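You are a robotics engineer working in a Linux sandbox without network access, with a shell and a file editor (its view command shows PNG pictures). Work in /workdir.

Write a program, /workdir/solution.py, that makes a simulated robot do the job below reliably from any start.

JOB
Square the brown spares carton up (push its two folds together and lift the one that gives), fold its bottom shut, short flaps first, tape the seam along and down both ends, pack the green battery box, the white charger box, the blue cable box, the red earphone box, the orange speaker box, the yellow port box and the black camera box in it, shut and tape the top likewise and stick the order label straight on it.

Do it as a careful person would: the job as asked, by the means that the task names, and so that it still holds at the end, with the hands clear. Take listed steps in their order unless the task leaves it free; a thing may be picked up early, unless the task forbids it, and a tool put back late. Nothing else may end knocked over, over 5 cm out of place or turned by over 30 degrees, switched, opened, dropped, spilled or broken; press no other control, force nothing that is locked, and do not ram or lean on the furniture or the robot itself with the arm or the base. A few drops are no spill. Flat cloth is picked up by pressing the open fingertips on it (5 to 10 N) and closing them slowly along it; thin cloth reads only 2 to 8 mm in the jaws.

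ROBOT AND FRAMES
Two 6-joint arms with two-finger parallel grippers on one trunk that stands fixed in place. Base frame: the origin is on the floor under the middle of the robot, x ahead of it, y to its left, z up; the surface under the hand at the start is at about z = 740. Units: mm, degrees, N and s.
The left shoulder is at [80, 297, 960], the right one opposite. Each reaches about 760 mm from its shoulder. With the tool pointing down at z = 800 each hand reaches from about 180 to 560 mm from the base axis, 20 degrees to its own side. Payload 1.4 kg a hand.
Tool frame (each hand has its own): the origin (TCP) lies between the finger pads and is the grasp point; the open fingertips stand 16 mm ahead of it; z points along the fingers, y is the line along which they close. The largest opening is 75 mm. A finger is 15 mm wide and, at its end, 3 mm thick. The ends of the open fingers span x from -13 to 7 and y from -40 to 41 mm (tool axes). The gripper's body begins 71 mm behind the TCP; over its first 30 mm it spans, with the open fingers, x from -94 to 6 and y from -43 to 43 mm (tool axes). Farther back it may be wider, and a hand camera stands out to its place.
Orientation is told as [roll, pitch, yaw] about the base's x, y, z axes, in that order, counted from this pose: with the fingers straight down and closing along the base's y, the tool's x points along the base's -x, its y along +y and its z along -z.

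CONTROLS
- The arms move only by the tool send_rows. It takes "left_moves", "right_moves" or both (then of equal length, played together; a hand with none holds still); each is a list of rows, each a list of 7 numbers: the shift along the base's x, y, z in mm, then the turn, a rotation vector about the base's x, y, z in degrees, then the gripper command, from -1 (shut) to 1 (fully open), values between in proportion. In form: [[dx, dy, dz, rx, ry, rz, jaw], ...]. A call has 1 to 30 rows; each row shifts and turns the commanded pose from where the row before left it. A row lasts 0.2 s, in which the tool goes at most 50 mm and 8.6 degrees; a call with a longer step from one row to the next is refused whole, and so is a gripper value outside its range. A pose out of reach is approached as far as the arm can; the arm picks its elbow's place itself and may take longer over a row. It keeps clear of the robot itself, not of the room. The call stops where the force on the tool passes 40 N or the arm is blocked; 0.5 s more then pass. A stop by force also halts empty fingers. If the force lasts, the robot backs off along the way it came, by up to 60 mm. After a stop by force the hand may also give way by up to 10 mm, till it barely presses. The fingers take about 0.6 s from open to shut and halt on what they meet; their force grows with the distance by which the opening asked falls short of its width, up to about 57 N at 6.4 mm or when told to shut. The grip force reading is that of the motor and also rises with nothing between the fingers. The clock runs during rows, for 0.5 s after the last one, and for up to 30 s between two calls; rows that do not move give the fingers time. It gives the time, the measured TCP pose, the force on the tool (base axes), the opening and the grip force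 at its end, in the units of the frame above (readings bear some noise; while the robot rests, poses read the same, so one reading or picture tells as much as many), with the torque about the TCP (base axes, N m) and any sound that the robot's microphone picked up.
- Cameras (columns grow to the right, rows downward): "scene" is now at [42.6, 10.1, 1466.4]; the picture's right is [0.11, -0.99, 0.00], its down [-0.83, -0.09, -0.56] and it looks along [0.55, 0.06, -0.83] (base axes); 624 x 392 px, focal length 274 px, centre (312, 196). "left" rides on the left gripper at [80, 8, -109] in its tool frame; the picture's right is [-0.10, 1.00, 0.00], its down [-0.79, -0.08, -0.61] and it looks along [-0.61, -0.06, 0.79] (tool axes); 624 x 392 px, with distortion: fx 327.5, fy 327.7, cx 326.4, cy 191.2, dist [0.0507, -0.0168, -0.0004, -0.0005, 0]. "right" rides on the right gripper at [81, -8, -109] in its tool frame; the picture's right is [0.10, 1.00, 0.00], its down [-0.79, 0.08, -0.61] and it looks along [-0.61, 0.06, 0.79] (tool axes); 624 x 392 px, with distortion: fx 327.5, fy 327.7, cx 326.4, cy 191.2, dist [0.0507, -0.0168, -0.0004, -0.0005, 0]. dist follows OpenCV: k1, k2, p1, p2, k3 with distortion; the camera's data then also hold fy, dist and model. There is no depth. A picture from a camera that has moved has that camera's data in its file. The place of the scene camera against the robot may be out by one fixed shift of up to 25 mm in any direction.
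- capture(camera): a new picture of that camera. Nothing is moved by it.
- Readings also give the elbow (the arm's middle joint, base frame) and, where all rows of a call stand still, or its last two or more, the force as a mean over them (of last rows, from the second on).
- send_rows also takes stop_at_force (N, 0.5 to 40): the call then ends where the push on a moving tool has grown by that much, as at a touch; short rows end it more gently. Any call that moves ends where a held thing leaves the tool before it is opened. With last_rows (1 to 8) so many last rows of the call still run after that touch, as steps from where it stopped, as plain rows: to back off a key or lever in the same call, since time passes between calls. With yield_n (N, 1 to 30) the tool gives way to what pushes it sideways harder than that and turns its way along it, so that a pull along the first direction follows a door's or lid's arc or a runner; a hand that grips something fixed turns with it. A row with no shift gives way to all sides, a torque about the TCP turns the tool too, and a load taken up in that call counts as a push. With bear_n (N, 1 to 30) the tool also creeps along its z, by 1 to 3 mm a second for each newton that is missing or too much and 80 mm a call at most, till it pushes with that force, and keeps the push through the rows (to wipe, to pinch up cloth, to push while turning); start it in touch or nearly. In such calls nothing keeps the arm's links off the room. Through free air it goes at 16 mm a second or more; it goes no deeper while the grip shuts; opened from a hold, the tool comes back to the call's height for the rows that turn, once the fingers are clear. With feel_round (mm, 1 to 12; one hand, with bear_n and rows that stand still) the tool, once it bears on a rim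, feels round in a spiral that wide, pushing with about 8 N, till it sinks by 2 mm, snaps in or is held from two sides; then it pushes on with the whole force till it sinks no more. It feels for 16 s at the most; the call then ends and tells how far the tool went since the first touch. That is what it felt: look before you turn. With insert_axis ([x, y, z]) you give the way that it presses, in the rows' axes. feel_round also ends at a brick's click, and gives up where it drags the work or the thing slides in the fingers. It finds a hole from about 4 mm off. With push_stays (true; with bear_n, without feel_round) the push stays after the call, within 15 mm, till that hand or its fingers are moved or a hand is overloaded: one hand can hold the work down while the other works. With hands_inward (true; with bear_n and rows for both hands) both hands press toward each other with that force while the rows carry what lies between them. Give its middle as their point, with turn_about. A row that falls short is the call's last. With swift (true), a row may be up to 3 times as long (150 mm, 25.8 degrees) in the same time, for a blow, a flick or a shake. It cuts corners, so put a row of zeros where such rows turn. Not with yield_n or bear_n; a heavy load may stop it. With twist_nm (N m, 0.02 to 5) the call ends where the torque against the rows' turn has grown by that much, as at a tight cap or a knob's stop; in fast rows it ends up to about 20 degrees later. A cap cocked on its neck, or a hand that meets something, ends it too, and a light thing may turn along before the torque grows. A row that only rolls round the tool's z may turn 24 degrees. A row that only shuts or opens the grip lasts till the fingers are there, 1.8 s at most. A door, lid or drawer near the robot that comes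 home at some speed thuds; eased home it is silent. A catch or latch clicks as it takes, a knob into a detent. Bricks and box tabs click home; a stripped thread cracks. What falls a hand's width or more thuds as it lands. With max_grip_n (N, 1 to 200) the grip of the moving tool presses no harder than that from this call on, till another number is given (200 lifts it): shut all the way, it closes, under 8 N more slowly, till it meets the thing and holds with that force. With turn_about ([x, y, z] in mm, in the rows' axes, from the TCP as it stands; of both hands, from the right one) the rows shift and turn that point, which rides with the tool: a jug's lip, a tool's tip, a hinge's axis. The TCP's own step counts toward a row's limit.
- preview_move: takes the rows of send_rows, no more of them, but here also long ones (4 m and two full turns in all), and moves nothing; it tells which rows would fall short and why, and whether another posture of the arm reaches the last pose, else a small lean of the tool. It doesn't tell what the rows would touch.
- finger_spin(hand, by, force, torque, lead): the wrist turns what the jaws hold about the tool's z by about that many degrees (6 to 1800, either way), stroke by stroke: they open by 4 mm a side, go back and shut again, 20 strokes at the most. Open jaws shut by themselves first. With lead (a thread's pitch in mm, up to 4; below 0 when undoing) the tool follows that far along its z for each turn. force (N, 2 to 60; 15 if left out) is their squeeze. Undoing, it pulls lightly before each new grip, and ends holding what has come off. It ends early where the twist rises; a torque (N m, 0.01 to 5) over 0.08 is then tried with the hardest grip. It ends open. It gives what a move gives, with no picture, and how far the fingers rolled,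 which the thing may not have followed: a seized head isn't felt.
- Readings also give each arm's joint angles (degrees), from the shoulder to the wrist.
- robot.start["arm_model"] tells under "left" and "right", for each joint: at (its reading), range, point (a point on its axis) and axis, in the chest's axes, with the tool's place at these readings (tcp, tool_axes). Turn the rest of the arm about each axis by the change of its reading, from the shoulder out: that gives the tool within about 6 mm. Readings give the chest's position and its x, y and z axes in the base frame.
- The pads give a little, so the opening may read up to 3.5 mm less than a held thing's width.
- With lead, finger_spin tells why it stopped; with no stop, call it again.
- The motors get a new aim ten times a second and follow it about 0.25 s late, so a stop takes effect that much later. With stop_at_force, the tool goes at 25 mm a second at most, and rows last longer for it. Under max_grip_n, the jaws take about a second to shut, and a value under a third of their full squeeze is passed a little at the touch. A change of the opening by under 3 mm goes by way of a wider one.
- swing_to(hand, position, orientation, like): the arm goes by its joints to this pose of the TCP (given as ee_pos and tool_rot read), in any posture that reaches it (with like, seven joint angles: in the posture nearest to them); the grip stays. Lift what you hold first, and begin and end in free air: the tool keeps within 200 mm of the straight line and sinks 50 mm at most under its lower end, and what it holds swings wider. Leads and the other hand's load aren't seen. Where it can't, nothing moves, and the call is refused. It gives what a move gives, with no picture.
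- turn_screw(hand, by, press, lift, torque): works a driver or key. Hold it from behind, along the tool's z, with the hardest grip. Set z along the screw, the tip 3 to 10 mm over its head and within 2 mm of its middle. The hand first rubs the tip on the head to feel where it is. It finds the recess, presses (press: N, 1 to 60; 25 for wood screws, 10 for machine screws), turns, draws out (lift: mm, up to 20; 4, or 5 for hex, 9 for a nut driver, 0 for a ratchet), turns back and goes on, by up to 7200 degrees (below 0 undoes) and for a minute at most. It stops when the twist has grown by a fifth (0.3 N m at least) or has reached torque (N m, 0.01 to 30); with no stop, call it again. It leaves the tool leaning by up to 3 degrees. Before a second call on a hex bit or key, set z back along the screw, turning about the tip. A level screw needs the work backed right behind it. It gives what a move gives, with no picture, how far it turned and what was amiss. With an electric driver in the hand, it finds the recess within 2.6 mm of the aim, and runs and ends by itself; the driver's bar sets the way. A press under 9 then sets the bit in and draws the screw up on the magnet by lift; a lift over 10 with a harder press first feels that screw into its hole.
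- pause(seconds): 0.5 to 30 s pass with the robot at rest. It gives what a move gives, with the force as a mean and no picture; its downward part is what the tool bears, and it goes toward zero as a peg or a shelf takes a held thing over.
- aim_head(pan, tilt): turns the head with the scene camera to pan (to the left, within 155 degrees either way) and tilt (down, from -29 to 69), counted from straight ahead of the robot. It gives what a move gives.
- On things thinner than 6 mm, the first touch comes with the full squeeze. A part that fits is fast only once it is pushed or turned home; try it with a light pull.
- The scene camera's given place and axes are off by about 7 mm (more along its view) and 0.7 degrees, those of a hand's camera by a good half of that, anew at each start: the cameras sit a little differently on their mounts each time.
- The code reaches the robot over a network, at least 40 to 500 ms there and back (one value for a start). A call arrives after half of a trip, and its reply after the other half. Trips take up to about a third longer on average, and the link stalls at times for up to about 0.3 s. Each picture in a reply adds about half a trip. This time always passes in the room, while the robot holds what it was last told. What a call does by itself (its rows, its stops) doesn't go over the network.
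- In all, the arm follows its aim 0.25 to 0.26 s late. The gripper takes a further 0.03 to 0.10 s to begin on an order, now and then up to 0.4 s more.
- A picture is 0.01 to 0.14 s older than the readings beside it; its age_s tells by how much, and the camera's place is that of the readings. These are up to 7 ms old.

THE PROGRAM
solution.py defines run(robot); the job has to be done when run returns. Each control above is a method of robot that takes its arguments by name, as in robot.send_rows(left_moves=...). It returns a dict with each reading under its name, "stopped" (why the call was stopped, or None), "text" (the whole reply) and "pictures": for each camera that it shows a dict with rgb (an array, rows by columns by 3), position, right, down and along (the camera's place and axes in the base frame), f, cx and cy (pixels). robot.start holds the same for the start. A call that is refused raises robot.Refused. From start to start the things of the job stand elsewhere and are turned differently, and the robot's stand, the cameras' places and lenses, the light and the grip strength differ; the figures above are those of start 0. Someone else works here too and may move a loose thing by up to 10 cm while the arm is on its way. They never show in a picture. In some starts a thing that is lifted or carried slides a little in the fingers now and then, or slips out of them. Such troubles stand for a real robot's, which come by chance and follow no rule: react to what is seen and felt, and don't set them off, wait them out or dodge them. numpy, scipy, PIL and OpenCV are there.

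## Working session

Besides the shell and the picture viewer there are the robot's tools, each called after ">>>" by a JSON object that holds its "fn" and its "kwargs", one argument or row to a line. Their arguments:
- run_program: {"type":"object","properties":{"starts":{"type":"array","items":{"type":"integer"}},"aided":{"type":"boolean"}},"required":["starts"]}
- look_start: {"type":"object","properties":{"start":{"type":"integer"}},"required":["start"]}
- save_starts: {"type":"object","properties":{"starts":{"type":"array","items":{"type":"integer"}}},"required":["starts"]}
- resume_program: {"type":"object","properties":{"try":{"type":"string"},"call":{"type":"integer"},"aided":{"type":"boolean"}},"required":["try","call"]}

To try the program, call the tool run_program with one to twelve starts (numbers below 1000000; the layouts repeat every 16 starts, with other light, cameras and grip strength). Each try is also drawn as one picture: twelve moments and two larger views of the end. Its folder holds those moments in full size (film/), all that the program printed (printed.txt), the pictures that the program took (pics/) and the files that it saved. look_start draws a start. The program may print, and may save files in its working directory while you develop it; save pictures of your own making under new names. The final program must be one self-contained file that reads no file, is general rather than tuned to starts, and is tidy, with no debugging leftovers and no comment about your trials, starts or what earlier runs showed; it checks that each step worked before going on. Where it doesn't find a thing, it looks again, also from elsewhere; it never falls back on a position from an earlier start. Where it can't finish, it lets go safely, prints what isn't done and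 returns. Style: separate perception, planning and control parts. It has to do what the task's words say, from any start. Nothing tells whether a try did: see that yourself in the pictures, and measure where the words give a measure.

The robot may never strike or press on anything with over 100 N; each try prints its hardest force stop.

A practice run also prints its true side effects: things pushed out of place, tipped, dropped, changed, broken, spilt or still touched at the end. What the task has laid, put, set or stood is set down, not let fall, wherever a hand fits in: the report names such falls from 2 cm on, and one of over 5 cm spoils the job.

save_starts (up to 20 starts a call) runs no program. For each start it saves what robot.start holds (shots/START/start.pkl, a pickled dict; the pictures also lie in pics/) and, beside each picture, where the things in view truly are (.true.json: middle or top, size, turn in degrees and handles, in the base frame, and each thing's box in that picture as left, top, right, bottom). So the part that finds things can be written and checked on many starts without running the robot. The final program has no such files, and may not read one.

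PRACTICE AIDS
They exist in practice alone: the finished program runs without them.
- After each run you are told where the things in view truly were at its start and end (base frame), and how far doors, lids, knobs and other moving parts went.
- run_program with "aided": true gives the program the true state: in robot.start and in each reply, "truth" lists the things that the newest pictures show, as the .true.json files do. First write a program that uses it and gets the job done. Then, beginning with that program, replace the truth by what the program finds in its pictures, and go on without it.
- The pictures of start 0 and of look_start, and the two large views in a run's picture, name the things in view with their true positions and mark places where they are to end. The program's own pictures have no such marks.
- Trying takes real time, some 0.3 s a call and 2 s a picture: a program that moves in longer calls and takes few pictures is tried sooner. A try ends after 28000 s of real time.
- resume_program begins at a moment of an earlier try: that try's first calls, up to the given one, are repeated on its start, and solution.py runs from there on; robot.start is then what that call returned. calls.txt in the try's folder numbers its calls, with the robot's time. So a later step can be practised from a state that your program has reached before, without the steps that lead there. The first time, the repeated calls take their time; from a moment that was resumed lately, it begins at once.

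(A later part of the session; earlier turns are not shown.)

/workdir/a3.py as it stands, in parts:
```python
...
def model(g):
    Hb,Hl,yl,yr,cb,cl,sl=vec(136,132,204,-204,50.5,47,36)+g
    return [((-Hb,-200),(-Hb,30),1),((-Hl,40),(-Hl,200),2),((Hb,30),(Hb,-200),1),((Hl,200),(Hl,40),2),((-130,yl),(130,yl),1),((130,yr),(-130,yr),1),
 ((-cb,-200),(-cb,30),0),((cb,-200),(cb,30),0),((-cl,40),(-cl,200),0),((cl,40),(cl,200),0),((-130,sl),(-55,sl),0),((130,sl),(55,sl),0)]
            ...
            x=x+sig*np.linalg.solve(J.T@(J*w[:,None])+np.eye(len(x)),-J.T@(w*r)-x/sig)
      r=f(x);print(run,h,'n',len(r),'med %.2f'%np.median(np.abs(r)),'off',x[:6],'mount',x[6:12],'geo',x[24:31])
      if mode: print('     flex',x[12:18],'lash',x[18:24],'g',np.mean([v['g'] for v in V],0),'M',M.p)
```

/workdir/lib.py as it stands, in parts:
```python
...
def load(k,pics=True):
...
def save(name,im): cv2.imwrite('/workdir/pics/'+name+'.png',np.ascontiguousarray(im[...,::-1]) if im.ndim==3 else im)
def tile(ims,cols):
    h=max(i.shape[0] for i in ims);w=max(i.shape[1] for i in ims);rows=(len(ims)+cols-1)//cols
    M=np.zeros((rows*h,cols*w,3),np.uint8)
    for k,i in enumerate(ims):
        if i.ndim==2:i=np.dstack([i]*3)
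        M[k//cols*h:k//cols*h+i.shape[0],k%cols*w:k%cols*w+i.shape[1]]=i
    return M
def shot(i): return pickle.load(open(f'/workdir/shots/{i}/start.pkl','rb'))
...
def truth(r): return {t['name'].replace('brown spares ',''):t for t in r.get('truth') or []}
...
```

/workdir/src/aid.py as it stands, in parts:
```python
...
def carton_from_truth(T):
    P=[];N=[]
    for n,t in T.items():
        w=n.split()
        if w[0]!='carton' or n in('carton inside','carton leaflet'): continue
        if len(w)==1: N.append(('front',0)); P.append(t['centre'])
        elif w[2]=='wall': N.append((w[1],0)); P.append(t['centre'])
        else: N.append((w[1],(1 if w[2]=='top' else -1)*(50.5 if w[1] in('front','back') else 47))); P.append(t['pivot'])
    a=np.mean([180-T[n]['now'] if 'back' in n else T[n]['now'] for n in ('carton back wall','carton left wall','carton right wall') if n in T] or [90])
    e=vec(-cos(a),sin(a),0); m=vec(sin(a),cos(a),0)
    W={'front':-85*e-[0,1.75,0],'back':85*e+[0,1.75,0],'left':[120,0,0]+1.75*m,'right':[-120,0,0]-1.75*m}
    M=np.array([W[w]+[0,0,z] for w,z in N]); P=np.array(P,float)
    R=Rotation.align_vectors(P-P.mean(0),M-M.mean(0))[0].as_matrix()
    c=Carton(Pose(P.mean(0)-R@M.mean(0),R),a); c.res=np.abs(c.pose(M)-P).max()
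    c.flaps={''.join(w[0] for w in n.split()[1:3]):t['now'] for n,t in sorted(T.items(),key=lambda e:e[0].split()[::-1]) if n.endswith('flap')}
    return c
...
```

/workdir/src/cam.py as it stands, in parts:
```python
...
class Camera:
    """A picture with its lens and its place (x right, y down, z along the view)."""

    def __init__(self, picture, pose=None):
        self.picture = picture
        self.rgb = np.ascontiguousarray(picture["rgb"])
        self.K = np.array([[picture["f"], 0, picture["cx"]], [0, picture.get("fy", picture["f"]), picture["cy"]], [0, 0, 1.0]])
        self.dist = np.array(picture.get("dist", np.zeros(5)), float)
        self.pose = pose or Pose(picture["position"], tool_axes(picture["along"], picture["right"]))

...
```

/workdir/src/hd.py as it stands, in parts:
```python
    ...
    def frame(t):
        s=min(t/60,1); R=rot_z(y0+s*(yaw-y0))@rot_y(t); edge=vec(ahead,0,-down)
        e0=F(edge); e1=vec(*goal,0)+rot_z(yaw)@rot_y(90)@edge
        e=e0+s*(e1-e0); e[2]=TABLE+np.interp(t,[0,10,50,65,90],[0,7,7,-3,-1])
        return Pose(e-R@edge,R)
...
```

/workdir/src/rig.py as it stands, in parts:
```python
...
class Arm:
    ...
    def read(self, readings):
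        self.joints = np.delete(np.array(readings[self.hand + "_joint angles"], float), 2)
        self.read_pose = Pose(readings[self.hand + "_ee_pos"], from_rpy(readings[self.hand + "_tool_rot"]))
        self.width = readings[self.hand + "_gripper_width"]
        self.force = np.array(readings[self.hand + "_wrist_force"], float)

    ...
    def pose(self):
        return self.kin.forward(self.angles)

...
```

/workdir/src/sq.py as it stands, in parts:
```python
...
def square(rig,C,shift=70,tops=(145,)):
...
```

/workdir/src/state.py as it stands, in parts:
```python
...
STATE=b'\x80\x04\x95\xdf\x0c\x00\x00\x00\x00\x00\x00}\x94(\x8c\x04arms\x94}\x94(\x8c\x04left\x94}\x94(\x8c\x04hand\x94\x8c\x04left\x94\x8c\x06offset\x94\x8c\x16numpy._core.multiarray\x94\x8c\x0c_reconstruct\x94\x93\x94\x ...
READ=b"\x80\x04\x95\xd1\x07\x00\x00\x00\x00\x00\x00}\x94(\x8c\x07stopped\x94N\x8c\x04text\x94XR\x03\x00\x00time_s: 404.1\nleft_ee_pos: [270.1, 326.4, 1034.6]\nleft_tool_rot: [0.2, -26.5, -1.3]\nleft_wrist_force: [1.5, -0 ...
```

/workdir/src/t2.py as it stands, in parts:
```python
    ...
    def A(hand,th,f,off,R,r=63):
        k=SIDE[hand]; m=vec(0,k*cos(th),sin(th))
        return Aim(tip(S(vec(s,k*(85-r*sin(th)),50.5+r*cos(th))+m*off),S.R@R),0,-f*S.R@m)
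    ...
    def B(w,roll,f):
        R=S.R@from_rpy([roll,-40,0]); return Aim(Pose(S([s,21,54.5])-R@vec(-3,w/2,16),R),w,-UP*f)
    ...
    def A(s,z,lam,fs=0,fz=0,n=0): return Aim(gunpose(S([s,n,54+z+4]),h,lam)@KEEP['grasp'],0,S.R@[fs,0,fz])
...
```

View /workdir/pics/o.png

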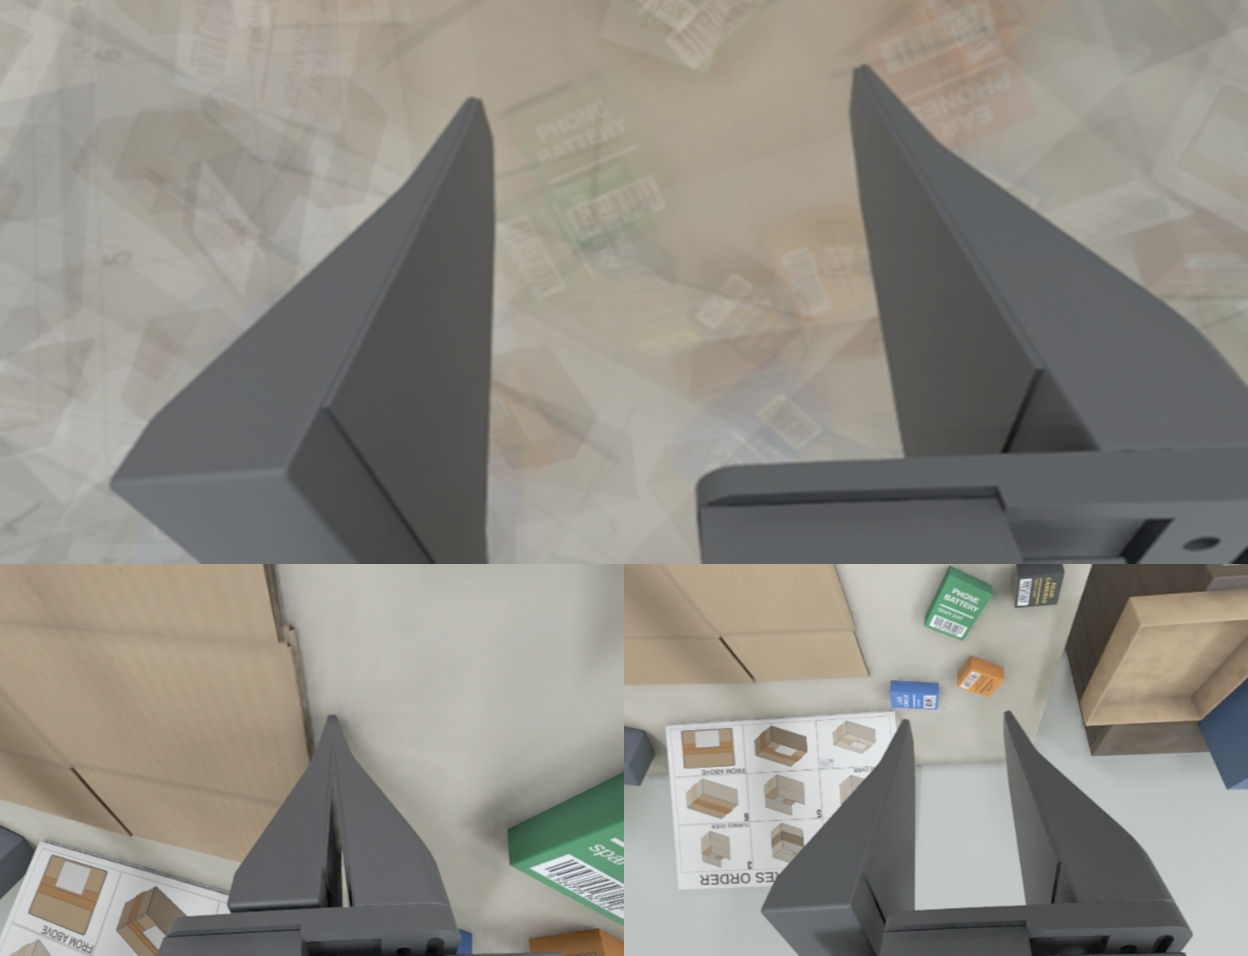

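```bash
cd /workdir; mkdir -p p; cat > p/a_geometry.py <<'E'
"""Pack a spares order: square the carton, tape its bottom, pack seven boxes, tape its top and label it.

The parts, in order: geometry, models of the robot and the things, perception, planning, control and
the steps of the job.  Units are mm, degrees and N; poses are in the base frame unless said otherwise.
"""
import itertools
import math
from functools import cached_property

import cv2
import numpy as np
from scipy.spatial.transform import Rotation

# ======================================================================================================
# Geometry
# ======================================================================================================

UP = np.array([0.0, 0.0, 1.0])
TOOL_DOWN = np.diag([-1.0, 1.0, -1.0])
CUBE = np.array(list(itertools.product((-1.0, 1.0), repeat=3)))
TABLE = 740.0
SIDE = {"left": 1, "right": -1}
HANDS = tuple(SIDE)


class Failed(Exception):
    """A step that cannot be carried through."""


def vec(*values):
    return np.array(values, float)


def unit(v):
    v = np.asarray(v, float)
    return v / np.linalg.norm(v, axis=-1, keepdims=True)


def sin(degrees):
    return math.sin(math.radians(degrees))


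def cos(degrees):
    return math.cos(math.radians(degrees))


def atan2(y, x):
    return math.degrees(math.atan2(y, x))


def wrap(degrees, period=360.0):
    return (degrees + period / 2) % period - period / 2


def rot_x(a):
    return np.array([[1, 0, 0], [0, cos(a), -sin(a)], [0, sin(a), cos(a)]])


def rot_y(a):
    return np.array([[cos(a), 0, sin(a)], [0, 1, 0], [-sin(a), 0, cos(a)]])


def rot_z(a):
    return np.array([[cos(a), -sin(a), 0], [sin(a), cos(a), 0], [0, 0, 1]])


def from_rotvec(degrees):
    return cv2.Rodrigues(np.radians(np.asarray(degrees, float)))[0]


def to_rotvec(R):
    return np.degrees(Rotation.from_matrix(R).as_rotvec())


def from_rpy(roll, pitch, yaw):
    """Tool axes for an orientation as the robot tells it."""
    return rot_z(yaw) @ rot_y(pitch) @ rot_x(roll) @ TOOL_DOWN


def axes_along(z, x):
    """Axes with the given z, and with x as near as can be to the given one."""
    z = unit(z)
    x = unit(np.asarray(x, float) - z * np.dot(x, z))
    return np.column_stack([x, np.cross(z, x), z])


class Pose:
    """A rigid frame with origin p and axes R.  Calling it maps points out of the frame."""

    def __init__(self, p=(0, 0, 0), R=None):
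        self.p = np.array(p, float)
        self.R = np.eye(3) if R is None else np.array(R, float)

    def __matmul__(self, other):
        return Pose(self.p + self.R @ other.p, self.R @ other.R)

    def __call__(self, points):
        return np.asarray(points, float) @ self.R.T + self.p

    @property
    def yaw(self):
        return atan2(self.R[1, 0], self.R[0, 0])

    def inv(self):
        return Pose(-self.R.T @ self.p, self.R.T)

    def shifted(self, by):
        return Pose(self.p + by, self.R)

    def moved(self, dx, dy, turn):
        """Slid over the table and turned about its own origin."""
        return Pose(self.p + (dx, dy, 0), rot_z(turn) @ self.R)

    def toward(self, other, share):
        turn = to_rotvec(other.R @ self.R.T)
        return Pose(self.p + share * (other.p - self.p), from_rotvec(share * turn) @ self.R)

    def gap(self, other):
        """Distance and angle to another pose."""
        trace = np.trace(other.R @ self.R.T)
        return np.linalg.norm(other.p - self.p), math.degrees(math.acos(min(1.0, max(-1.0, (trace - 1) / 2))))


def level(x, y, z, yaw=0.0):
    return Pose((x, y, z), rot_z(yaw))


class Block:
    """A cuboid round the origin of its pose."""

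    def __init__(self, pose, size):
        self.pose, self.size = pose, np.asarray(size, float)

    @property
    def corners(self):
        return self.pose(CUBE * self.size / 2)

    def distance(self, points):
        beyond = np.abs((points - self.pose.p) @ self.pose.R) - self.size / 2
        return np.linalg.norm(np.maximum(beyond, 0), axis=-1) + np.minimum(beyond.max(-1), 0)


def span(frame, x, y, z):
    """The block that fills the given ranges of a frame."""
    low, high = np.array([x, y, z], float).T
    return Block(frame @ Pose((low + high) / 2), np.abs(high - low))


def clearance(balls, blocks):
    """The least room between balls (rows of x, y, z, radius) and blocks."""
    return min(((block.distance(balls[:, :3]) - balls[:, 3]).min() for block in blocks), default=np.inf)


def between(a, b):
    """The least room between two sets of balls."""
    return (np.linalg.norm(a[:, None, :3] - b[:, :3], axis=-1) - a[:, None, 3] - b[:, 3]).min()


E
cat > p/b_robot.py <<'E'
# ======================================================================================================
# Models of the robot
# ======================================================================================================

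TIP = vec(-3, 0, 16)
EYE = vec(80, 0, -109)


def tip_at(point, R, tip=TIP):
    """The tool pose with axes R that has its fingertips at a point."""
    return Pose(np.asarray(point, float) - R @ tip, R)


def finger_corners(jaw, side):
    inner = side * jaw / 2
    outer, root = inner + side * 3, inner + side * 25
    return np.array([(5, inner, 16), (5, outer, 16), (-11, inner, 16), (-11, outer, 16), (7, root, -50),
                     (-30, root, -50), (7, root, -70), (-50, root, -70), (-90, inner, -70), (7, inner, -70)], float)


def hand_balls(jaw):
    """Balls that outline a hand with its camera, in its tool frame."""
    rows = [((-44, 0, -110, 29), (-44, 0, -166, 31), 3), ((20, 0, -95, 8), (80, 0, -118, 20), 4),
            ((-84, -18, -100, 13), (-84, 18, -100, 13), 3)]
    for side in (-1, 1):
        c = np.c_[finger_corners(jaw, side), np.zeros(10)]
        rows += [((-91, side * 34, -80, 10), (1, side * 34, -80, 10), 7),
                 (c[1], c[4], 8), (c[3], c[5], 8), (c[2], c[8], 12), (c[6], c[7], 5)]
    return np.vstack([np.linspace(*row) for row in rows])


class Kinematics:
    """The six joints of one arm."""

    LOW = vec(-148, -88, 2, -88, 2, -118)
    HIGH = vec(173, 118, 175, 88, 178, 118)
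    UPPER, FORE, FORE_BEND, WRIST = 264.0, math.hypot(245, 60), atan2(60, 245), 74.0
    TCP = vec(44.0, 0.0, 166.3)

    def __init__(self, hand):
        self.side = SIDE[hand]
        self.base = vec(60.0, 300.0 * self.side, 960.0)

    def chain(self, q):
        """A point on each joint's axis, these axes, and the tool pose."""
        turn = rot_z(-self.side * q[0])
        shoulder = self.base + turn[:, 0] * 20
        elbow = shoulder + turn @ rot_y(q[1])[:, 2] * self.UPPER
        wrist = elbow + turn @ rot_y(q[1] + q[2] - self.FORE_BEND)[:, 2] * self.FORE
        pitched = turn @ rot_y(q[1] + q[2] + q[3] - 180)
        knuckle = wrist - pitched[:, 2] * self.WRIST
        R = pitched @ rot_x(self.side * (q[4] - 90)) @ rot_z(self.side * q[5]) @ TOOL_DOWN
        points = [self.base, shoulder, elbow, wrist, knuckle, knuckle]
        axes = [-self.side * UP, *[turn[:, 1]] * 3, self.side * pitched[:, 0], -self.side * R[:, 2]]
        return np.array(points), np.array(axes), Pose(knuckle + R @ self.TCP, R)

    def forward(self, q):
        return self.chain(q)[2]

    def inverse(self, pose):
        """The joint angles for a tool pose, or None if it is too far."""
        knuckle = pose.p - pose.R @ self.TCP - self.base
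        heading = atan2(knuckle[1], knuckle[0])
        M = rot_z(-heading) @ pose.R @ TOOL_DOWN
        pitch = atan2(M[0, 2], M[2, 2])
        swing = atan2(-M[1, 2], math.hypot(M[0, 2], M[2, 2]))
        out = math.hypot(knuckle[0], knuckle[1]) - 20 + self.WRIST * sin(pitch)
        up = knuckle[2] + self.WRIST * cos(pitch)
        bend = (out ** 2 + up ** 2 - self.UPPER ** 2 - self.FORE ** 2) / (2 * self.UPPER * self.FORE)
        if abs(bend) > 1:
            return None
        bend = math.degrees(math.acos(bend))
        shoulder = atan2(out, up) - atan2(self.FORE * sin(bend), self.UPPER + self.FORE * cos(bend))
        elbow = bend + self.FORE_BEND
        return vec(-self.side * heading, shoulder, elbow, wrap(pitch + 180 - shoulder - elbow),
                   90 + self.side * swing, self.side * atan2(M[1, 0], M[1, 1]))

    def margin(self, pose):
        """How many degrees the joints have left at a tool pose."""
        q = self.inverse(pose)
        if q is None:
            return -90.0
        return min((q - self.LOW).min(), (self.HIGH - q).min(), (q[2] - self.FORE_BEND - 8) / 2)

    def balls(self, q, jaw):
        """Balls that outline the forearm, the wrist and the hand."""
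        points, axes, tool = self.chain(q)
        hand = hand_balls(jaw)
        elbow, wrist, knuckle = points[2:5]
        links = ((elbow, wrist, 40, 6), (wrist, knuckle + 60 * self.side * axes[4], 30, 3))
        return np.vstack([np.c_[tool(hand[:, :3]), hand[:, 3]]] + [np.linspace((*a, r), (*b, r), n) for a, b, r, n in links])


E
cat > p/c_things.py <<'E'
# ======================================================================================================
# Models of the things
# ======================================================================================================

class Carton:
    """A tube of four walls with four flaps at either end.

    Its frame sits in the middle of the tube, with x along the long walls and z along the tube.  The flap
    angles (0 straight on, 90 shut) are those of the +z end and then of the -z end, each in the order
    +x, -x (short flaps), +y, -y (long flaps).  The corner angle is 90 once the tube is square.
    """

    LONG, WIDE, HIGH, CARD, FLAP, SLOT = 240.0, 170.0, 101.0, 3.5, 85.0, 5.0

    def __init__(self, pose, corner=90.0, flaps=np.zeros(8)):
        self.pose, self.corner, self.flaps = pose, corner, np.array(flaps, float)

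    @classmethod
    def lying(cls, ground, corner, flaps=np.zeros(8)):
        """On one long wall, whose middle is at the frame ground, with the tube along that frame's x."""
        middle = (0, -cls.WIDE / 2 * cos(corner), cls.CARD + cls.WIDE / 2 * sin(corner))
        return cls(ground @ Pose(middle, axes_along((1, 0, 0), (0, 1, 0))), corner, flaps)

    def panels(self):
        """The four walls and then the eight flaps."""
        across = vec(-cos(self.corner), sin(self.corner), 0) * self.WIDE / 2
        along = vec(self.LONG / 2, 0, 0)
        short, long = (self.WIDE, self.HIGH / 2 - self.CARD), (self.LONG, self.HIGH / 2)
        sides = [(along, 90 - self.corner, *short), (-along, 270 - self.corner, *short), (across, 90, *long), (-across, -90, *long)]
        walls, flaps = [], [None] * 8
        for k, (middle, outward, width, hinge) in enumerate(sides):
            wall = self.pose @ Pose(middle, rot_z(outward))
            walls.append(Block(wall @ Pose((self.CARD / 2, 0, 0)), (self.CARD, width, 2 * hinge)))
            for index, end in ((k, 1), (k + 4, -1)):
                bend = rot_y(-end * self.flaps[index])
                centre = UP * end * hinge + bend @ (self.CARD / 2, 0, end * self.FLAP / 2)
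                flaps[index] = Block(wall @ Pose(centre, bend), (self.CARD, width - self.SLOT, self.FLAP))
        return walls + flaps

    def parts(self):
        return [panel.corners for panel in self.panels()]


E
cat > p/d_see.py <<'E'
# ======================================================================================================
# Perception: pictures, and fitting models to them
# ======================================================================================================

class Camera:
    """A picture with its lens and its place (x right, y down, z along the view)."""

    def __init__(self, picture):
        self.rgb = picture["rgb"].astype(np.float32)
        self.K = np.array([[picture["f"], 0, picture["cx"] - 0.5], [0, picture.get("fy", picture["f"]), picture["cy"] - 0.5], [0, 0, 1]])
        self.dist = np.array(picture.get("dist", np.zeros(5)), float)
        self.pose = Pose(picture["position"], axes_along(picture["along"], picture["right"]))
        self.tint = np.zeros(3)
        self.free = np.ones(self.rgb.shape[:2], np.float32)

    @cached_property
    def raw_colour(self):
        r, g, b = np.log(cv2.GaussianBlur(self.rgb, (0, 0), 0.7) + 3).transpose(2, 0, 1)
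        return np.dstack([r - g, b - g, (r + g + b) / 3])

    @property
    def colour(self):
        """Redness, blueness and brightness of each pixel, as logarithms, counted from the table's."""
        return self.raw_colour - self.tint.astype(np.float32)

    def ideal(self, points, pose=None):
        """Points as a pinhole of focal length one would show them."""
        local = (pose or self.pose).inv()(points)
        return local[..., :2] / np.maximum(local[..., 2:], 1.0)

    def project(self, points, pose=None):
        xy = self.ideal(points, pose)
        r2 = np.minimum((xy ** 2).sum(-1, keepdims=True), 2.5)
        slant = self.dist[[3, 2]]
        xy = xy * (1 + self.dist[0] * r2 + self.dist[1] * r2 ** 2 + 2 * (xy @ slant)[..., None]) + r2 * slant
        return xy * self.K[[0, 1], [0, 1]] + self.K[:2, 2]

    def cast(self, points, height):
        """Where the lines of sight through points meet a level plane."""
        rays = points - self.pose.p
        return self.pose.p + rays * (height - self.pose.p[2]) / np.minimum(rays[..., 2:], -1.0)

    def cover(self, points, rim=0):
        """Mark the outline of a convex body as showing nothing of interest."""
        hull = cv2.convexHull(np.clip(self.project(points), -3000, 3000).astype(np.int32))
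        cv2.fillConvexPoly(self.free, hull, 0)
        cv2.polylines(self.free, [hull], True, 0, 2 * rim + 1)


def sample(image, pixels):
    pixels = pixels.astype(np.float32)
    return cv2.remap(image, pixels[..., 0], pixels[..., 1], cv2.INTER_LINEAR)


def ramp(values, zero, one):
    return np.clip((values - zero) / (one - zero), 0, 1)


CARD_COLOUR = vec(0.16, -0.18, -0.3)


def brown(colour):
    """How much each pixel looks like card or tape, from 0 to 1."""
    red, blue = colour[..., 0], colour[..., 1]
    return ramp(red - blue, 0.1, 0.27) * ramp(red + 0.35 * blue, 0.0, 0.05) * ramp(blue + 0.3 * red, 0.0, -0.05)


def search(camera, likeness, model, pose, reach, turns, step):
    """Slide and turn a model until its outline best covers what looks like it.

    model(pose) gives convex parts.  Returns the score (1 at best) and the pose.
    """
    height = pose.p[2]
    outlines = [[camera.cast(part, height)[:, :2] - pose.p[:2] for part in model(pose.moved(0, 0, turn))] for turn in turns]
    rim = 4
    half = int(max(np.abs(part).max() for parts in outlines for part in parts) / step) + rim + 1
    slide = int(reach / step)
    line = np.arange(-half - slide, half + slide + 1) * step
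    pixels = camera.project(pose.p + np.dstack([*np.meshgrid(line, line), np.zeros((len(line),) * 2)]))
    evidence = sample((2 * likeness - 1) * camera.free, pixels)
    best = (-np.inf, pose)
    for turn, parts in zip(turns, outlines):
        inside = np.zeros((2 * half + 1,) * 2, np.uint8)
        for part in parts:
            cv2.fillConvexPoly(inside, cv2.convexHull(np.int32((part / step + half) * 16)), 1, shift=4)
        around = cv2.dilate(inside, cv2.getStructuringElement(cv2.MORPH_ELLIPSE, (2 * rim + 1,) * 2)) - inside
        template = 0.7 * inside / inside.sum() - 0.3 * around / around.sum()
        _, score, _, at = cv2.minMaxLoc(cv2.matchTemplate(evidence, template.astype(np.float32), cv2.TM_CCORR))
        if score > best[0]:
            best = (score, pose.moved((at[0] - slide) * step, (at[1] - slide) * step, turn))
    return best


class Outline:
    """Points along a model's outline in one picture, each paired with the nearest matching border there."""

    def __init__(self, camera, likeness, parts, reach):
        self.camera = camera
        corners = np.vstack(parts)
        ends, share = self.rim_points(camera, parts)
        points = corners[ends[:, 0]] + share[:, None] * (corners[ends[:, 1]] - corners[ends[:, 0]])
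        pixels = camera.project(points)
        along = unit(camera.project(points + 0.01 * (corners[ends[:, 1]] - corners[ends[:, 0]])) - pixels)
        normals = along[:, ::-1] * (1, -1)
        shift, shown, found = self.borders(camera, likeness, pixels, normals, reach)
        self.shown = shown.sum()
        self.ends, self.share, self.normals = ends[found], share[found, None], normals[found]
        self.targets = (pixels + normals * shift[:, None])[found]

    @staticmethod
    def rim_points(camera, parts):
        """Pairs of corners, and shares of the way between them, that lie on the outline of all parts together."""
        flat = camera.ideal(np.vstack(parts)) * camera.K[0, 0]
        firsts = np.cumsum([0] + [len(part) for part in parts])
        hulls = [a + cv2.convexHull(flat[a:b].astype(np.float32), returnPoints=False)[:, 0] for a, b in zip(firsts, firsts[1:])]
        edges = np.vstack([np.c_[hull, np.roll(hull, -1)] for hull in hulls])
        runs = flat[edges[:, 1]] - flat[edges[:, 0]]
        outward = unit(runs + 1e-9)[:, ::-1] * (1, -1)
        spacing = np.clip(np.ptp(flat, axis=0).max() / 50, 2, 12)
        counts = np.minimum(np.linalg.norm(runs, axis=1) // spacing, 80).astype(int)
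        edge = np.repeat(np.arange(len(edges)), counts)
        share = np.concatenate([(np.arange(n) + 0.5) / max(n, 1) for n in counts])
        beside = flat[edges[edge, 0]] + share[:, None] * runs[edge] + 0.5 * outward[edge]
        beyond = beside @ outward.T - (flat[edges[:, 0]] * outward).sum(1)
        clear = (np.maximum.reduceat(beyond, np.cumsum([0] + [len(hull) for hull in hulls[:-1]]), axis=1) > 0.4).all(1)
        return edges[edge[clear]], share[clear]

    @staticmethod
    def borders(camera, likeness, pixels, normals, reach):
        """How far out along each normal the border lies, whether that place is in view, and whether one was found."""
        if not len(pixels):
            return np.zeros(0), np.zeros(0, bool), np.zeros(0, bool)
        out = np.arange(-2 * reach - 7, 2 * reach + 8) / 2
        probes = pixels[:, None] + normals[:, None] * out[:, None]
        window = np.lib.stride_tricks.sliding_window_view
        free = window(sample(camera.free, probes), 15, axis=1).min(-1) > 0.9
        drop = window(sample(likeness, probes), 15, axis=1) @ np.sign(7 - np.arange(15)) / 7 * free
        best = (drop - 0.15 * np.abs(out[7:-7]) / reach).argmax(1)
        rows = np.arange(len(best))
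        rgb = sample(camera.rgb, probes)[rows[:, None], best[:, None] + np.arange(2, 13)]
        contrast = rgb[:, :1] - rgb[:, -1:]
        inside = np.clip(((rgb - rgb[:, -1:]) * contrast).sum(-1) / ((contrast ** 2).sum(-1) + 1e-6), 0, 1)
        return out[best + 7] + (inside.sum(1) - 5.5) / 2, free[:, 2 * reach], drop[rows, best] > 0.35

    def misses(self, corners, pose=None):
        """By how many pixels the outline of a model with these corners misses the borders."""
        a, b = corners[self.ends[:, 0]], corners[self.ends[:, 1]]
        return ((self.camera.project(a + self.share * (b - a), pose) - self.targets) * self.normals).sum(1)


def refine(misses, x, spread, scale):
    """Robust least squares for values x that are expected within about their spread of zero."""
    for _ in range(2):
        now = misses(x)
        slopes = np.array([(misses(x + nudge * 1e-3) - now) * 1e3 for nudge in np.diag(spread)])
        weights = 0.25 / (scale ** 2 + now ** 2)
        x = x - spread * np.linalg.solve((slopes * weights) @ slopes.T + np.eye(len(x)), slopes @ (weights * now) + x / spread)
    return x


def fit(cameras, likeness, model, spread, reaches=(8, 4, 3, 2)):
    """Fit the values x of model(x), a list of convex parts, to pictures.

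    Returns x and the share of the visible outline that lies on a border of the wanted colour.
    """
    spread = np.array(spread, float)
    x = np.zeros(len(spread))
    maps = [likeness(camera.colour) for camera in cameras]
    for reach in reaches:
        outlines = [Outline(camera, seen, model(x), reach) for camera, seen in zip(cameras, maps)]

        def misses(values):
            corners = np.vstack(model(values))
            return np.concatenate([outline.misses(corners) for outline in outlines])

        x = refine(misses, x, spread, max(reach / 4, 0.6))
    return x, (np.abs(misses(x)) < 1.5).sum() / max(sum(outline.shown for outline in outlines), 10)


E
cat > plib.py <<'E'
import pickle, glob, cv2, numpy as np, time
np.set_printoptions(precision=1,suppress=True,linewidth=200)
for _f in sorted(glob.glob('/workdir/p/[a-z]_*.py')): exec(compile(open(_f).read(),_f,'exec'))
from lib import rundir,load,save,tile,truth,shot,shot_truth
def tagged(run):
    out=[];tag=None
    for n,fn,kw,r in load(run):
        if fn=='note': tag=kw.get('k')
        elif fn=='capture':
            for c,p in r['pictures'].items(): r['n']=n; out.append((tag,c,Camera(p),r)); tag=None
    return out
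def show(cam,parts=(),scale=1,crop=None,mask=None,outl=None):
    im=255*(cam.rgb/255)**.75
    if mask is not None: im=im*.5+np.dstack([mask*0,mask,mask])*120
    im=im*(0.6+0.4*cam.free[...,None]); im=cv2.resize(im.astype(np.uint8),None,fx=scale,fy=scale,interpolation=cv2.INTER_CUBIC if scale>1 else cv2.INTER_AREA)
    if len(parts):
        e,s=Outline.rim_points(cam,parts); c=np.vstack(parts)
        for u in cam.project(c[e[:,0]]+s[:,None]*(c[e[:,1]]-c[e[:,0]])):
            if abs(u).max()<2000: cv2.circle(im,tuple(np.int32(((u+.5)*scale-.5)*16)),12,(255,0,255),-1,cv2.LINE_AA,4)
    if crop is not None: c=np.int32(np.array(crop)*scale); im=im[max(c[1],0):c[3],max(c[0],0):c[2]]
    return np.ascontiguousarray(im)
E
cat > b4.py <<'E'
from plib import *
import sys
np.set_printoptions(precision=2)
def tips(cams,kin,qs,w):
    bright=np.sort([c.raw_colour[...,2] for c in cams],axis=0)[-2:].mean(0); out=[]
    for s in(-1,1):
        u,v=cams[0].project(kin.forward(qs[0])([5,s*(w/2+1.5),16])).round().astype(int)
        P=cv2.resize(bright[v-30:v+40,u-30:u+30],None,fx=4,fy=4,interpolation=cv2.INTER_CUBIC)
        lo,hi=np.exp(np.percentile(P,3)),np.exp(np.median(P[:60])); D=(np.exp(P)<(lo+hi)/2).astype(np.uint8)
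        n,lab,st,_=cv2.connectedComponentsWithStats(D); k=1+st[1:,4].argmax(); top=st[k,1]
        out.append(((np.nonzero(lab[top+10]==k)[0].mean()+.5)/4-.5+u-30,top/4-.5+v-30))
    return np.array(out)
def gravity(k,q):
    p,a,t=k.chain(q); mass=[(1.2,(p[1]+p[2])/2,1),(1.0,(p[2]+p[3])/2,2),(.5,p[3],3),(.4,p[4],4),(.6,p[4]+t.R[:,2]*70,5)]
    return np.array([sum(m*np.cross(c_-p[j],-UP)@a[j]/100 for m,c_,l in mass if l>=j) for j in range(6)])
SP=np.r_[10,10,2,[.7,.7,.7,2.5,2.5,2.5,3,3,4,.3,.3,.3]*2,12,12,14,.5,.5,.5]
GS=np.r_[[1e-4,.2,.2,1,1,1e-4],[.3]*6,[1e-4,1e-4,1e-4,.3,.3,1e-4],3,2,2,3,2,2,1]
class S:
    def __init__(s,run):
        V=tagged(run); T=truth(V[0][3]); s.T=T; c=T['carton']; s.run=run
        d=vec(*T['carton left wall']['pivot'])-T['carton back wall']['pivot'] if 'carton left wall' in T else None
        s.C=level(*c['centre'][:2],740,c['yaw']+90); s.views=[]; s.tips={}
        for tag,h,cam,r in V[:-1]:
            if not(h=='scene' or tag in TAGS): continue
            v=dict(cam=cam,h=h,given=cam.pose,tag=tag)
            if h!='scene':
                a=r['state']['arms'][h]; k=Kinematics(h); v.update(q=a['joints'],lead=a['lead'],k=k,g=gravity(k,a['joints']),w=a['width'],M=k.forward(a['joints']).inv()@cam.pose)
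                for sd in(-1,1): cam.cover(k.forward(a['joints'])(finger_corners(a['width'],sd)),16)
                cam.free[315:]=0
            s.views.append(v)
        for h in('scene',*HANDS):
            W=[v for v in s.views if v['h']==h]; g=s.C(np.dstack(np.meshgrid(np.linspace(-100,100,12),np.linspace(-250,80,12),[10])))
            col=np.vstack([sample(v['cam'].raw_colour,v['cam'].project(g))[sample(v['cam'].free,v['cam'].project(g))>.9] for v in W])
            for v in W: v['cam'].tint=np.median(col,0)-CARD_COLOUR; v['L']=brown(v['cam'].colour)
            if h!='scene':
                M=Pose(np.mean([v['M'].p for v in W],0),Rotation.from_matrix([v['M'].R for v in W]).mean().as_matrix())
                for v in W: v['M']=M
                W=[v for v in W if v['w']>70]
                s.tips[h]=(W[0],tips([v['cam'] for v in W],W[0]['k'],[v['q'] for v in W],W[0]['w']))
        s.x=np.zeros(len(SP))
    def mount(s,x,v): y=x[3:15] if v['h']=='left' else x[15:27]; return y,v['M']@Pose(y[6:9],from_rotvec(y[9:]))
    def cp(s,x,G,v):
        if v['h']=='scene': return v['given']@Pose(x[27:30],from_rotvec(x[30:]))
        y,M=s.mount(x,v); return v['k'].forward(v['q']+y[:6]+G[:6]*v['g']+G[6:12]*v['lead']+G[12:18]*np.tanh(v['g']/.05))@M
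    def parts(s,x,G):
        Carton.FLAP=85+G[20]; Carton.SLOT=5+G[21]; Carton.LONG=240+G[22]; Carton.CARD=3.5
        return Carton.lying(s.C.moved(*x[:3]),2+G[24]).parts()
    def obs(s,G,reach):
        P=s.parts(s.x,G)
        for v in s.views: v['cam'].pose=s.cp(s.x,G,v); v['o']=Outline(v['cam'],v['L'],P,reach if v['h']!='scene' else min(reach,14))
    def f(s,x,G):
        c=np.vstack(s.parts(x,G)); r=[v['o'].misses(c,s.cp(x,G,v)) for v in s.views]
        for h,(v,t) in s.tips.items():
            r+=[(v['cam'].project(np.array([[5+G[18],sd*(v['w']/2+1.5+G[19]),16] for sd in(-1,1)]),s.mount(x,v)[1])-t).ravel()*.25]*150
        return np.concatenate(r)
    def solve(s,G,reaches):
        for reach in reaches: s.obs(G,reach); s.x=refine(lambda x:s.f(x,G),s.x,SP,max(reach/5,.7))
    def rep(s,G):
        r=s.f(s.x,G); print(s.run,len(r),'med %.2f'%np.median(np.abs(r[:-1200])),'C',s.x[:3],'\n   L',s.x[3:15],'\n   R',s.x[15:27],'\n   S',s.x[27:])
TAGS=('cal','gun','label','white','black','green','half')
if __name__=='__main__':
    SS=[S(f'34_{i}') for i in range(16,23)]; G=np.zeros(len(GS))
    for s in SS: t=time.time(); s.solve(G,(40,25,15,8,4)); print(s.run,'%.2f'%np.median(np.abs(s.f(s.x,G)[:-1200])),'%.1fs'%(time.time()-t))
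    for it in range(4):
        H=np.eye(len(G)); b=G/GS; 
        for s in SS:
            r=s.f(s.x,G); A=np.array([(s.f(s.x+e*1e-3,G)-r)*1e3 for e in np.diag(SP)]).T; B=np.array([(s.f(s.x,G+e*1e-3)-r)*1e3 for e in np.diag(GS)]).T; w=.25/(.49+r*r)
            Hi=np.linalg.inv(A.T@(A*w[:,None])+np.eye(len(SP))); X=B.T@(A*w[:,None])
            H+=B.T@(B*w[:,None])-X@Hi@X.T; b=b+B.T@(w*r)-X@Hi@(A.T@(w*r)+s.x/SP)
        G=G-GS*np.linalg.solve(H,b)
        for s in SS: s.solve(G,(6,4))
    print(G[:6],G[6:12],G[12:18],G[18:])
    for s in SS: s.rep(G)
    pickle.dump((G,[s.x for s in SS]),open('/tmp/cal.pkl','wb'))
    s=SS[1]; save('o',tile([show(v['cam'],s.parts(s.x,G),.75) for v in s.views if v['tag'] in('cal',None)][:9],3))
E
timeout 550 python3 b4.py
```

```text
34_16 0.80 1.1s
34_17 0.58 0.9s
34_18 0.82 1.1s
34_19 0.52 0.8s
34_20 0.67 1.1s
34_21 0.79 1.0s
34_22 0.86 1.1s
[ 0.    0.04  0.03  0.18 -1.    0.  ] [-0.11  0.03  0.07  0.04 -0.09  0.02] [ 0.   -0.   -0.    0.09  0.04  0.  ] [-0.31  0.91  0.77  2.97  4.22  0.    0.26]
34_16 2120 med 0.57 C [-13.15   7.22   0.88] 
   L [ 0.86 -0.47  0.27  1.86  3.27 -3.65 -0.07 -1.28  2.52 -0.4  -0.09 -0.1 ] 
   R [ 0.81 -0.04 -0.85  1.93  0.33  3.21  3.08 -4.23  5.88 -0.79 -0.26 -0.08] 
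   S [-19.32   7.32  -3.9   -0.15  -0.34   0.04]
34_17 2077 med 0.46 C [ -1.19 -19.07  -1.88] 
   L [ 2.36 -0.07 -1.03 -2.58  0.26 -0.13  0.7   0.13  5.89 -0.13  0.01 -0.13] 
   R [-1.95  0.59 -1.31  3.97  1.11 -1.19 -0.4   8.43 -7.12  0.4  -0.23 -0.19] 
   S [-4.3  -1.56 -4.34 -0.08  0.27  1.51]
34_18 2164 med 0.52 C [-2.21  4.19  0.7 ] 
   L [ 1.06  0.03 -0.53  0.16  3.79 -2.42 -2.05  0.22 -0.51 -0.18  0.34  0.33] 
   R [-0.22 -0.34  0.16 -0.78 -1.05  0.31 -2.81  2.34  0.22 -0.08 -0.19  0.16] 
   S [-8.55 12.7   1.07 -0.75 -0.39 -0.3 ]
34_19 1838 med 0.47 C [ 7.02 -3.06  0.32] 
   L [-0.   -0.9  -0.27 -1.57  0.05  2.21  1.48  2.62 -0.86  0.31 -0.11 -0.18] 
   R [-0.62 -0.6  -1.05 -0.96  0.29 -1.18 -4.83  0.17  2.27 -0.35  0.07  0.01] 
   S [  1.59 -14.34  13.49   0.31   0.33  -0.18]
34_20 2113 med 0.38 C [-0.06  9.39  1.66] 
   L [-2.29  0.26  0.13  1.77 -0.8  -0.5  -0.79  2.53 -8.49  0.2  -0.14 -0.06] 
   R [ 0.54 -0.5   0.51 -2.11 -0.57  2.39  1.3   4.54 -0.37  0.2   0.23 -0.17] 
   S [-11.66   6.72  -6.13  -0.54  -0.54  -0.81]
34_21 2184 med 0.55 C [-13.25 -11.05  -1.81] 
   L [ 2.02  0.35 -0.94  0.94  0.06 -1.77 -8.45  1.46 -0.39  0.16 -0.16 -0.04] 
   R [-1.91  0.06  0.14  4.79 -0.08 -2.14  1.2   0.92  3.77  0.03  0.03 -0.37] 
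   S [11.23  3.81 -8.85  0.29  0.47  0.93]
34_22 2181 med 0.56 C [-13.03   0.57   0.24] 
   L [-0.75 -0.15 -0.13  2.88 -0.59  1.09 -3.64 -0.63 11.16  0.04  0.29 -0.18] 
   R [ 0.81 -0.87  0.93  0.55  1.14 -1.54  1.21 -1.92 -2.84 -0.15  0.08 -0.01] 
   S [ 11.56   8.31 -14.24  -0.37   0.22  -0.62]
```

View /workdir/pics/o.png

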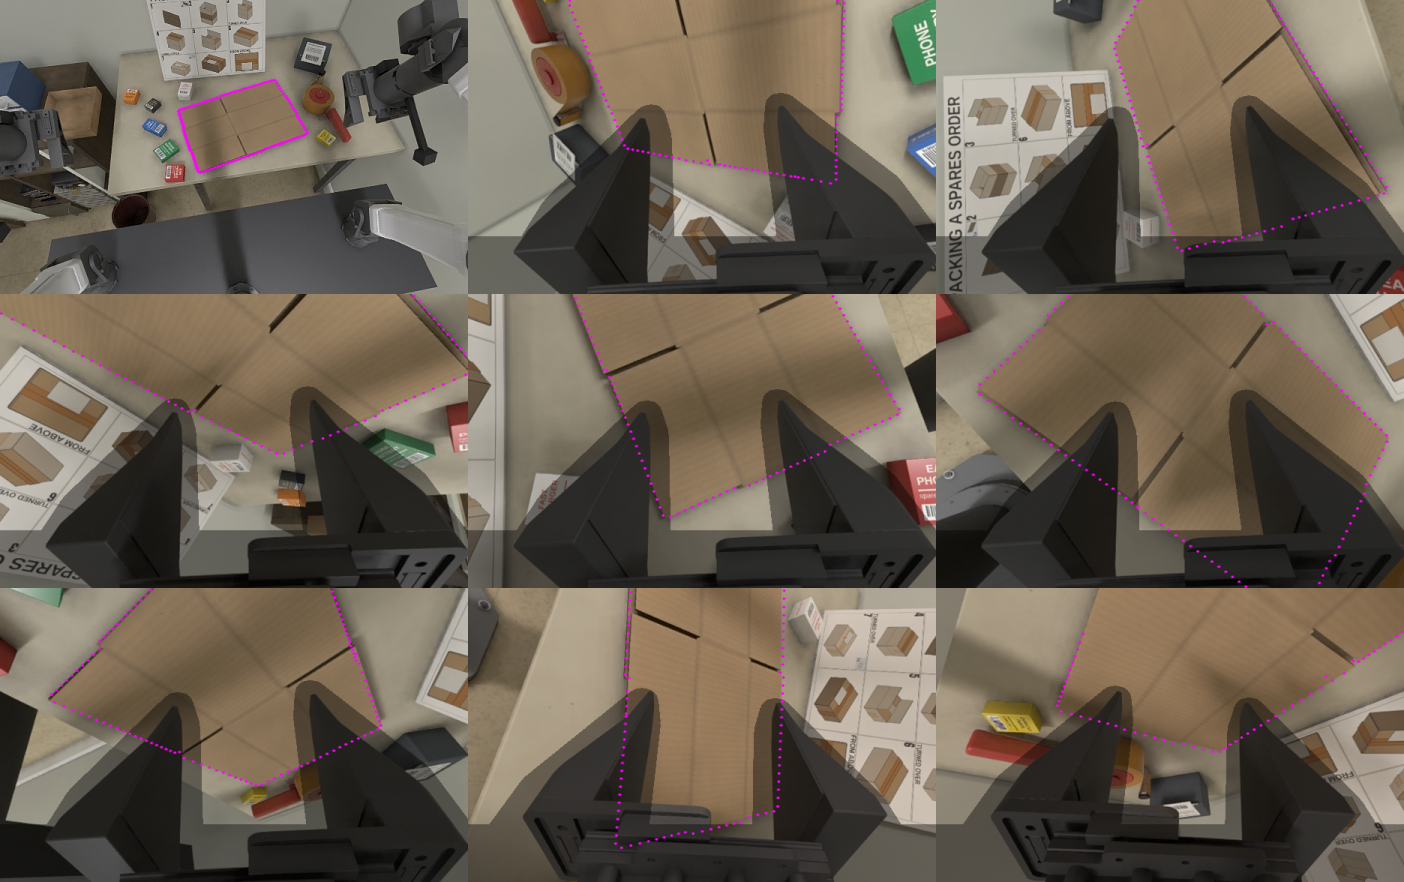

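```bash
cd /workdir; cat > b5.py <<'E'
from b4 import *
import b4
for i in (0,1,2,3): print([(c[0],round(p['f'],1),p['cx'],p['cy']) for c,p in shot(i)['pictures'].items()])
G,_=pickle.load(open('/tmp/cal.pkl','rb')); G[:18]=0
class S2(S):
    def cp(s,x,G,v):
        P=S.cp(s,x[:33],G,v)
        if v['h']=='scene': return P
        e=x[33:33+NE] if v['h']=='left' else x[33+NE:]
        cam=v['cam']; v.setdefault('K',cam.K.copy()); v.setdefault('D',cam.dist.copy()); cam.K=v['K']+[[e[0],0,e[1]],[0,e[0],e[2]],[0,0,0]]; cam.dist=v['D']+[e[3],0,0,0,0]
        y,M=s.mount(x,v); P=v['k'].forward(v['q']+y[:6]+e[10:16]*v['lead']+e[16:22]*v['g']+e[22:28]*np.radians(v['q']-[30,30,100,40,90,0]))@M
        b=v['k'].base; return Pose(b+e[4:7],from_rotvec(e[7:10]))@Pose(-b)@P
NE=28
SS=[S2(f'34_{i}') for i in range(16,23)]
for name,idx,sg in (('none',[],0),('f',[0],4),('c',[1,2],4),('k',[3],.02),('base',[4,5,6],5),('tilt',[7,8],.7),('lash',range(10,16),.3),('flex',range(16,22),1),('scale',range(22,28),1)):
    e=np.full(NE,1e-4); e[list(idx)]=sg; sp=np.r_[.4,.4,.2,SP[3:33],e,e]; b4.SP=sp; out=[]
    for s in SS:
        s.x=np.zeros(len(sp)) if name=='none' else s.x0.copy(); s.solve(G,(40,25,15,8,4,4) if name=='none' else (12,6,4)); out.append(np.median(np.abs(s.f(s.x,G)[:-1200])))
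        if name=='none': s.x0=s.x.copy(); print(s.x[3:15],s.x[15:27])
    print(name,np.array(out))
    if len(idx): X=np.array([s.x[33:].reshape(2,NE)[:,list(idx)] for s in SS]); print('   mean',X.mean(0).ravel(),'sd',X.std(0).ravel())
E
timeout 580 python3 b5.py
```

```text
[('s', 273.9, 312.0, 196.0), ('r', 327.5, 326.4, 191.2), ('l', 327.5, 326.4, 191.2)]
[('s', 294.9, 312.0, 196.0), ('r', 327.5, 326.4, 191.2), ('l', 327.5, 326.4, 191.2)]
[('s', 240.6, 312.0, 196.0), ('r', 327.5, 326.4, 191.2), ('l', 327.5, 326.4, 191.2)]
[('s', 271.0, 312.0, 196.0), ('r', 327.5, 326.4, 191.2), ('l', 327.5, 326.4, 191.2)]
[ 1.22  0.74 -0.94  1.02  3.29 -4.18  1.45 -0.14  3.39  0.08 -0.73 -0.12] [-0.05 -0.44 -0.37  1.13  0.71  3.14  2.52 -2.51  6.41 -0.05 -0.04  0.01]
[ 0.2   0.07  0.24 -2.13  0.02  0.78  0.92 -0.84  4.87 -0.63 -0.1  -0.08] [ 0.49  1.14 -1.84  3.11  1.24 -1.69 -0.68  8.67 -6.37  0.53 -0.1  -0.22]
[ 1.45  0.3  -0.89  0.51  3.84 -2.55 -2.46  0.54  0.57  0.01  0.48  0.39] [-0.58 -0.35  0.79 -0.94 -0.92  0.46 -3.27  2.19  0.43 -0.11 -0.04  0.25]
[-0.21 -1.05  1.03 -1.18 -0.31  2.49  1.59  1.33 -1.37 -0.22 -0.15 -0.17] [-0.39 -1.42  0.48 -1.12  0.19 -0.72 -5.    0.01  1.83 -0.43  0.12  0.05]
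[-1.18  0.97 -0.46  1.46 -1.    0.38 -0.95  2.13 -7.29  0.17 -0.12  0.03] [-0.38 -0.46  1.18 -2.1  -0.25  2.11  1.1   3.67 -1.44 -0.22  0.28 -0.11]
[ 0.04  0.13 -0.52  0.52  0.35 -2.11 -7.63  1.67  0.12  0.28 -0.42 -0.17] [ 0.5   0.18 -1.38  3.49  0.63 -1.57 -1.04  2.04  4.33  0.55  0.86 -0.09]
[-0.89 -0.17  0.16  1.19 -0.47  1.32 -2.24  0.38 11.21  0.47 -0.28 -0.3 ] [ 0.36  0.46 -0.66  0.9   1.12 -1.33  0.39 -1.53 -1.79  0.04  0.46 -0.06]
none [0.85 0.83 0.65 0.56 1.07 0.68 0.74]
f [0.72 0.69 0.68 0.61 0.83 0.67 0.78]
   mean [-1.07  2.34] sd [2.93 4.72]
c [0.74 0.74 0.62 0.61 0.9  0.77 0.74]
   mean [ 1.32  0.33 -2.08  1.71] sd [2.56 2.29 2.02 3.82]
k [0.73 0.81 0.69 0.61 0.97 0.69 0.72]
   mean [-0.    0.01] sd [0.01 0.02]
base [0.52 0.5  0.56 0.48 0.6  0.58 0.83]
   mean [4.52 0.97 0.54 5.85 1.37 0.45] sd [8.54 3.46 3.99 9.45 2.16 2.05]
tilt [0.95 0.63 0.67 0.54 0.61 0.67 0.92]
   mean [ 0.11 -0.74  0.21 -0.52] sd [0.37 0.7  0.41 0.6 ]
lash [0.52 0.6  0.52 0.49 0.4  0.57 0.65]
   mean [-0.23 -0.1  -0.08 -0.08 -0.02 -0.1  -0.18 -0.07 -0.1  -0.01  0.16 -0.07] sd [0.07 0.24 0.25 0.21 0.23 0.19 0.08 0.27 0.17 0.17 0.31 0.16]
flex [0.63 0.5  0.64 0.55 0.49 0.64 0.66]
   mean [ 0.    0.04  0.15  0.35 -0.61  0.    0.    0.05  0.12  0.2  -1.54  0.  ] sd [0.   0.07 0.22 0.6  1.4  0.   0.   0.06 0.34 0.75 1.67 0.  ]
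scale [0.63 0.5  0.51 0.44 0.49 0.56 0.69]
   mean [-0.35 -0.44 -0.61 -0.52  0.14 -0.19 -0.13 -0.44 -0.46 -0.28  0.82 -0.08] sd [0.48 0.76 0.3  0.49 0.4  0.24 0.28 0.98 0.62 0.85 0.72 0.29]
```

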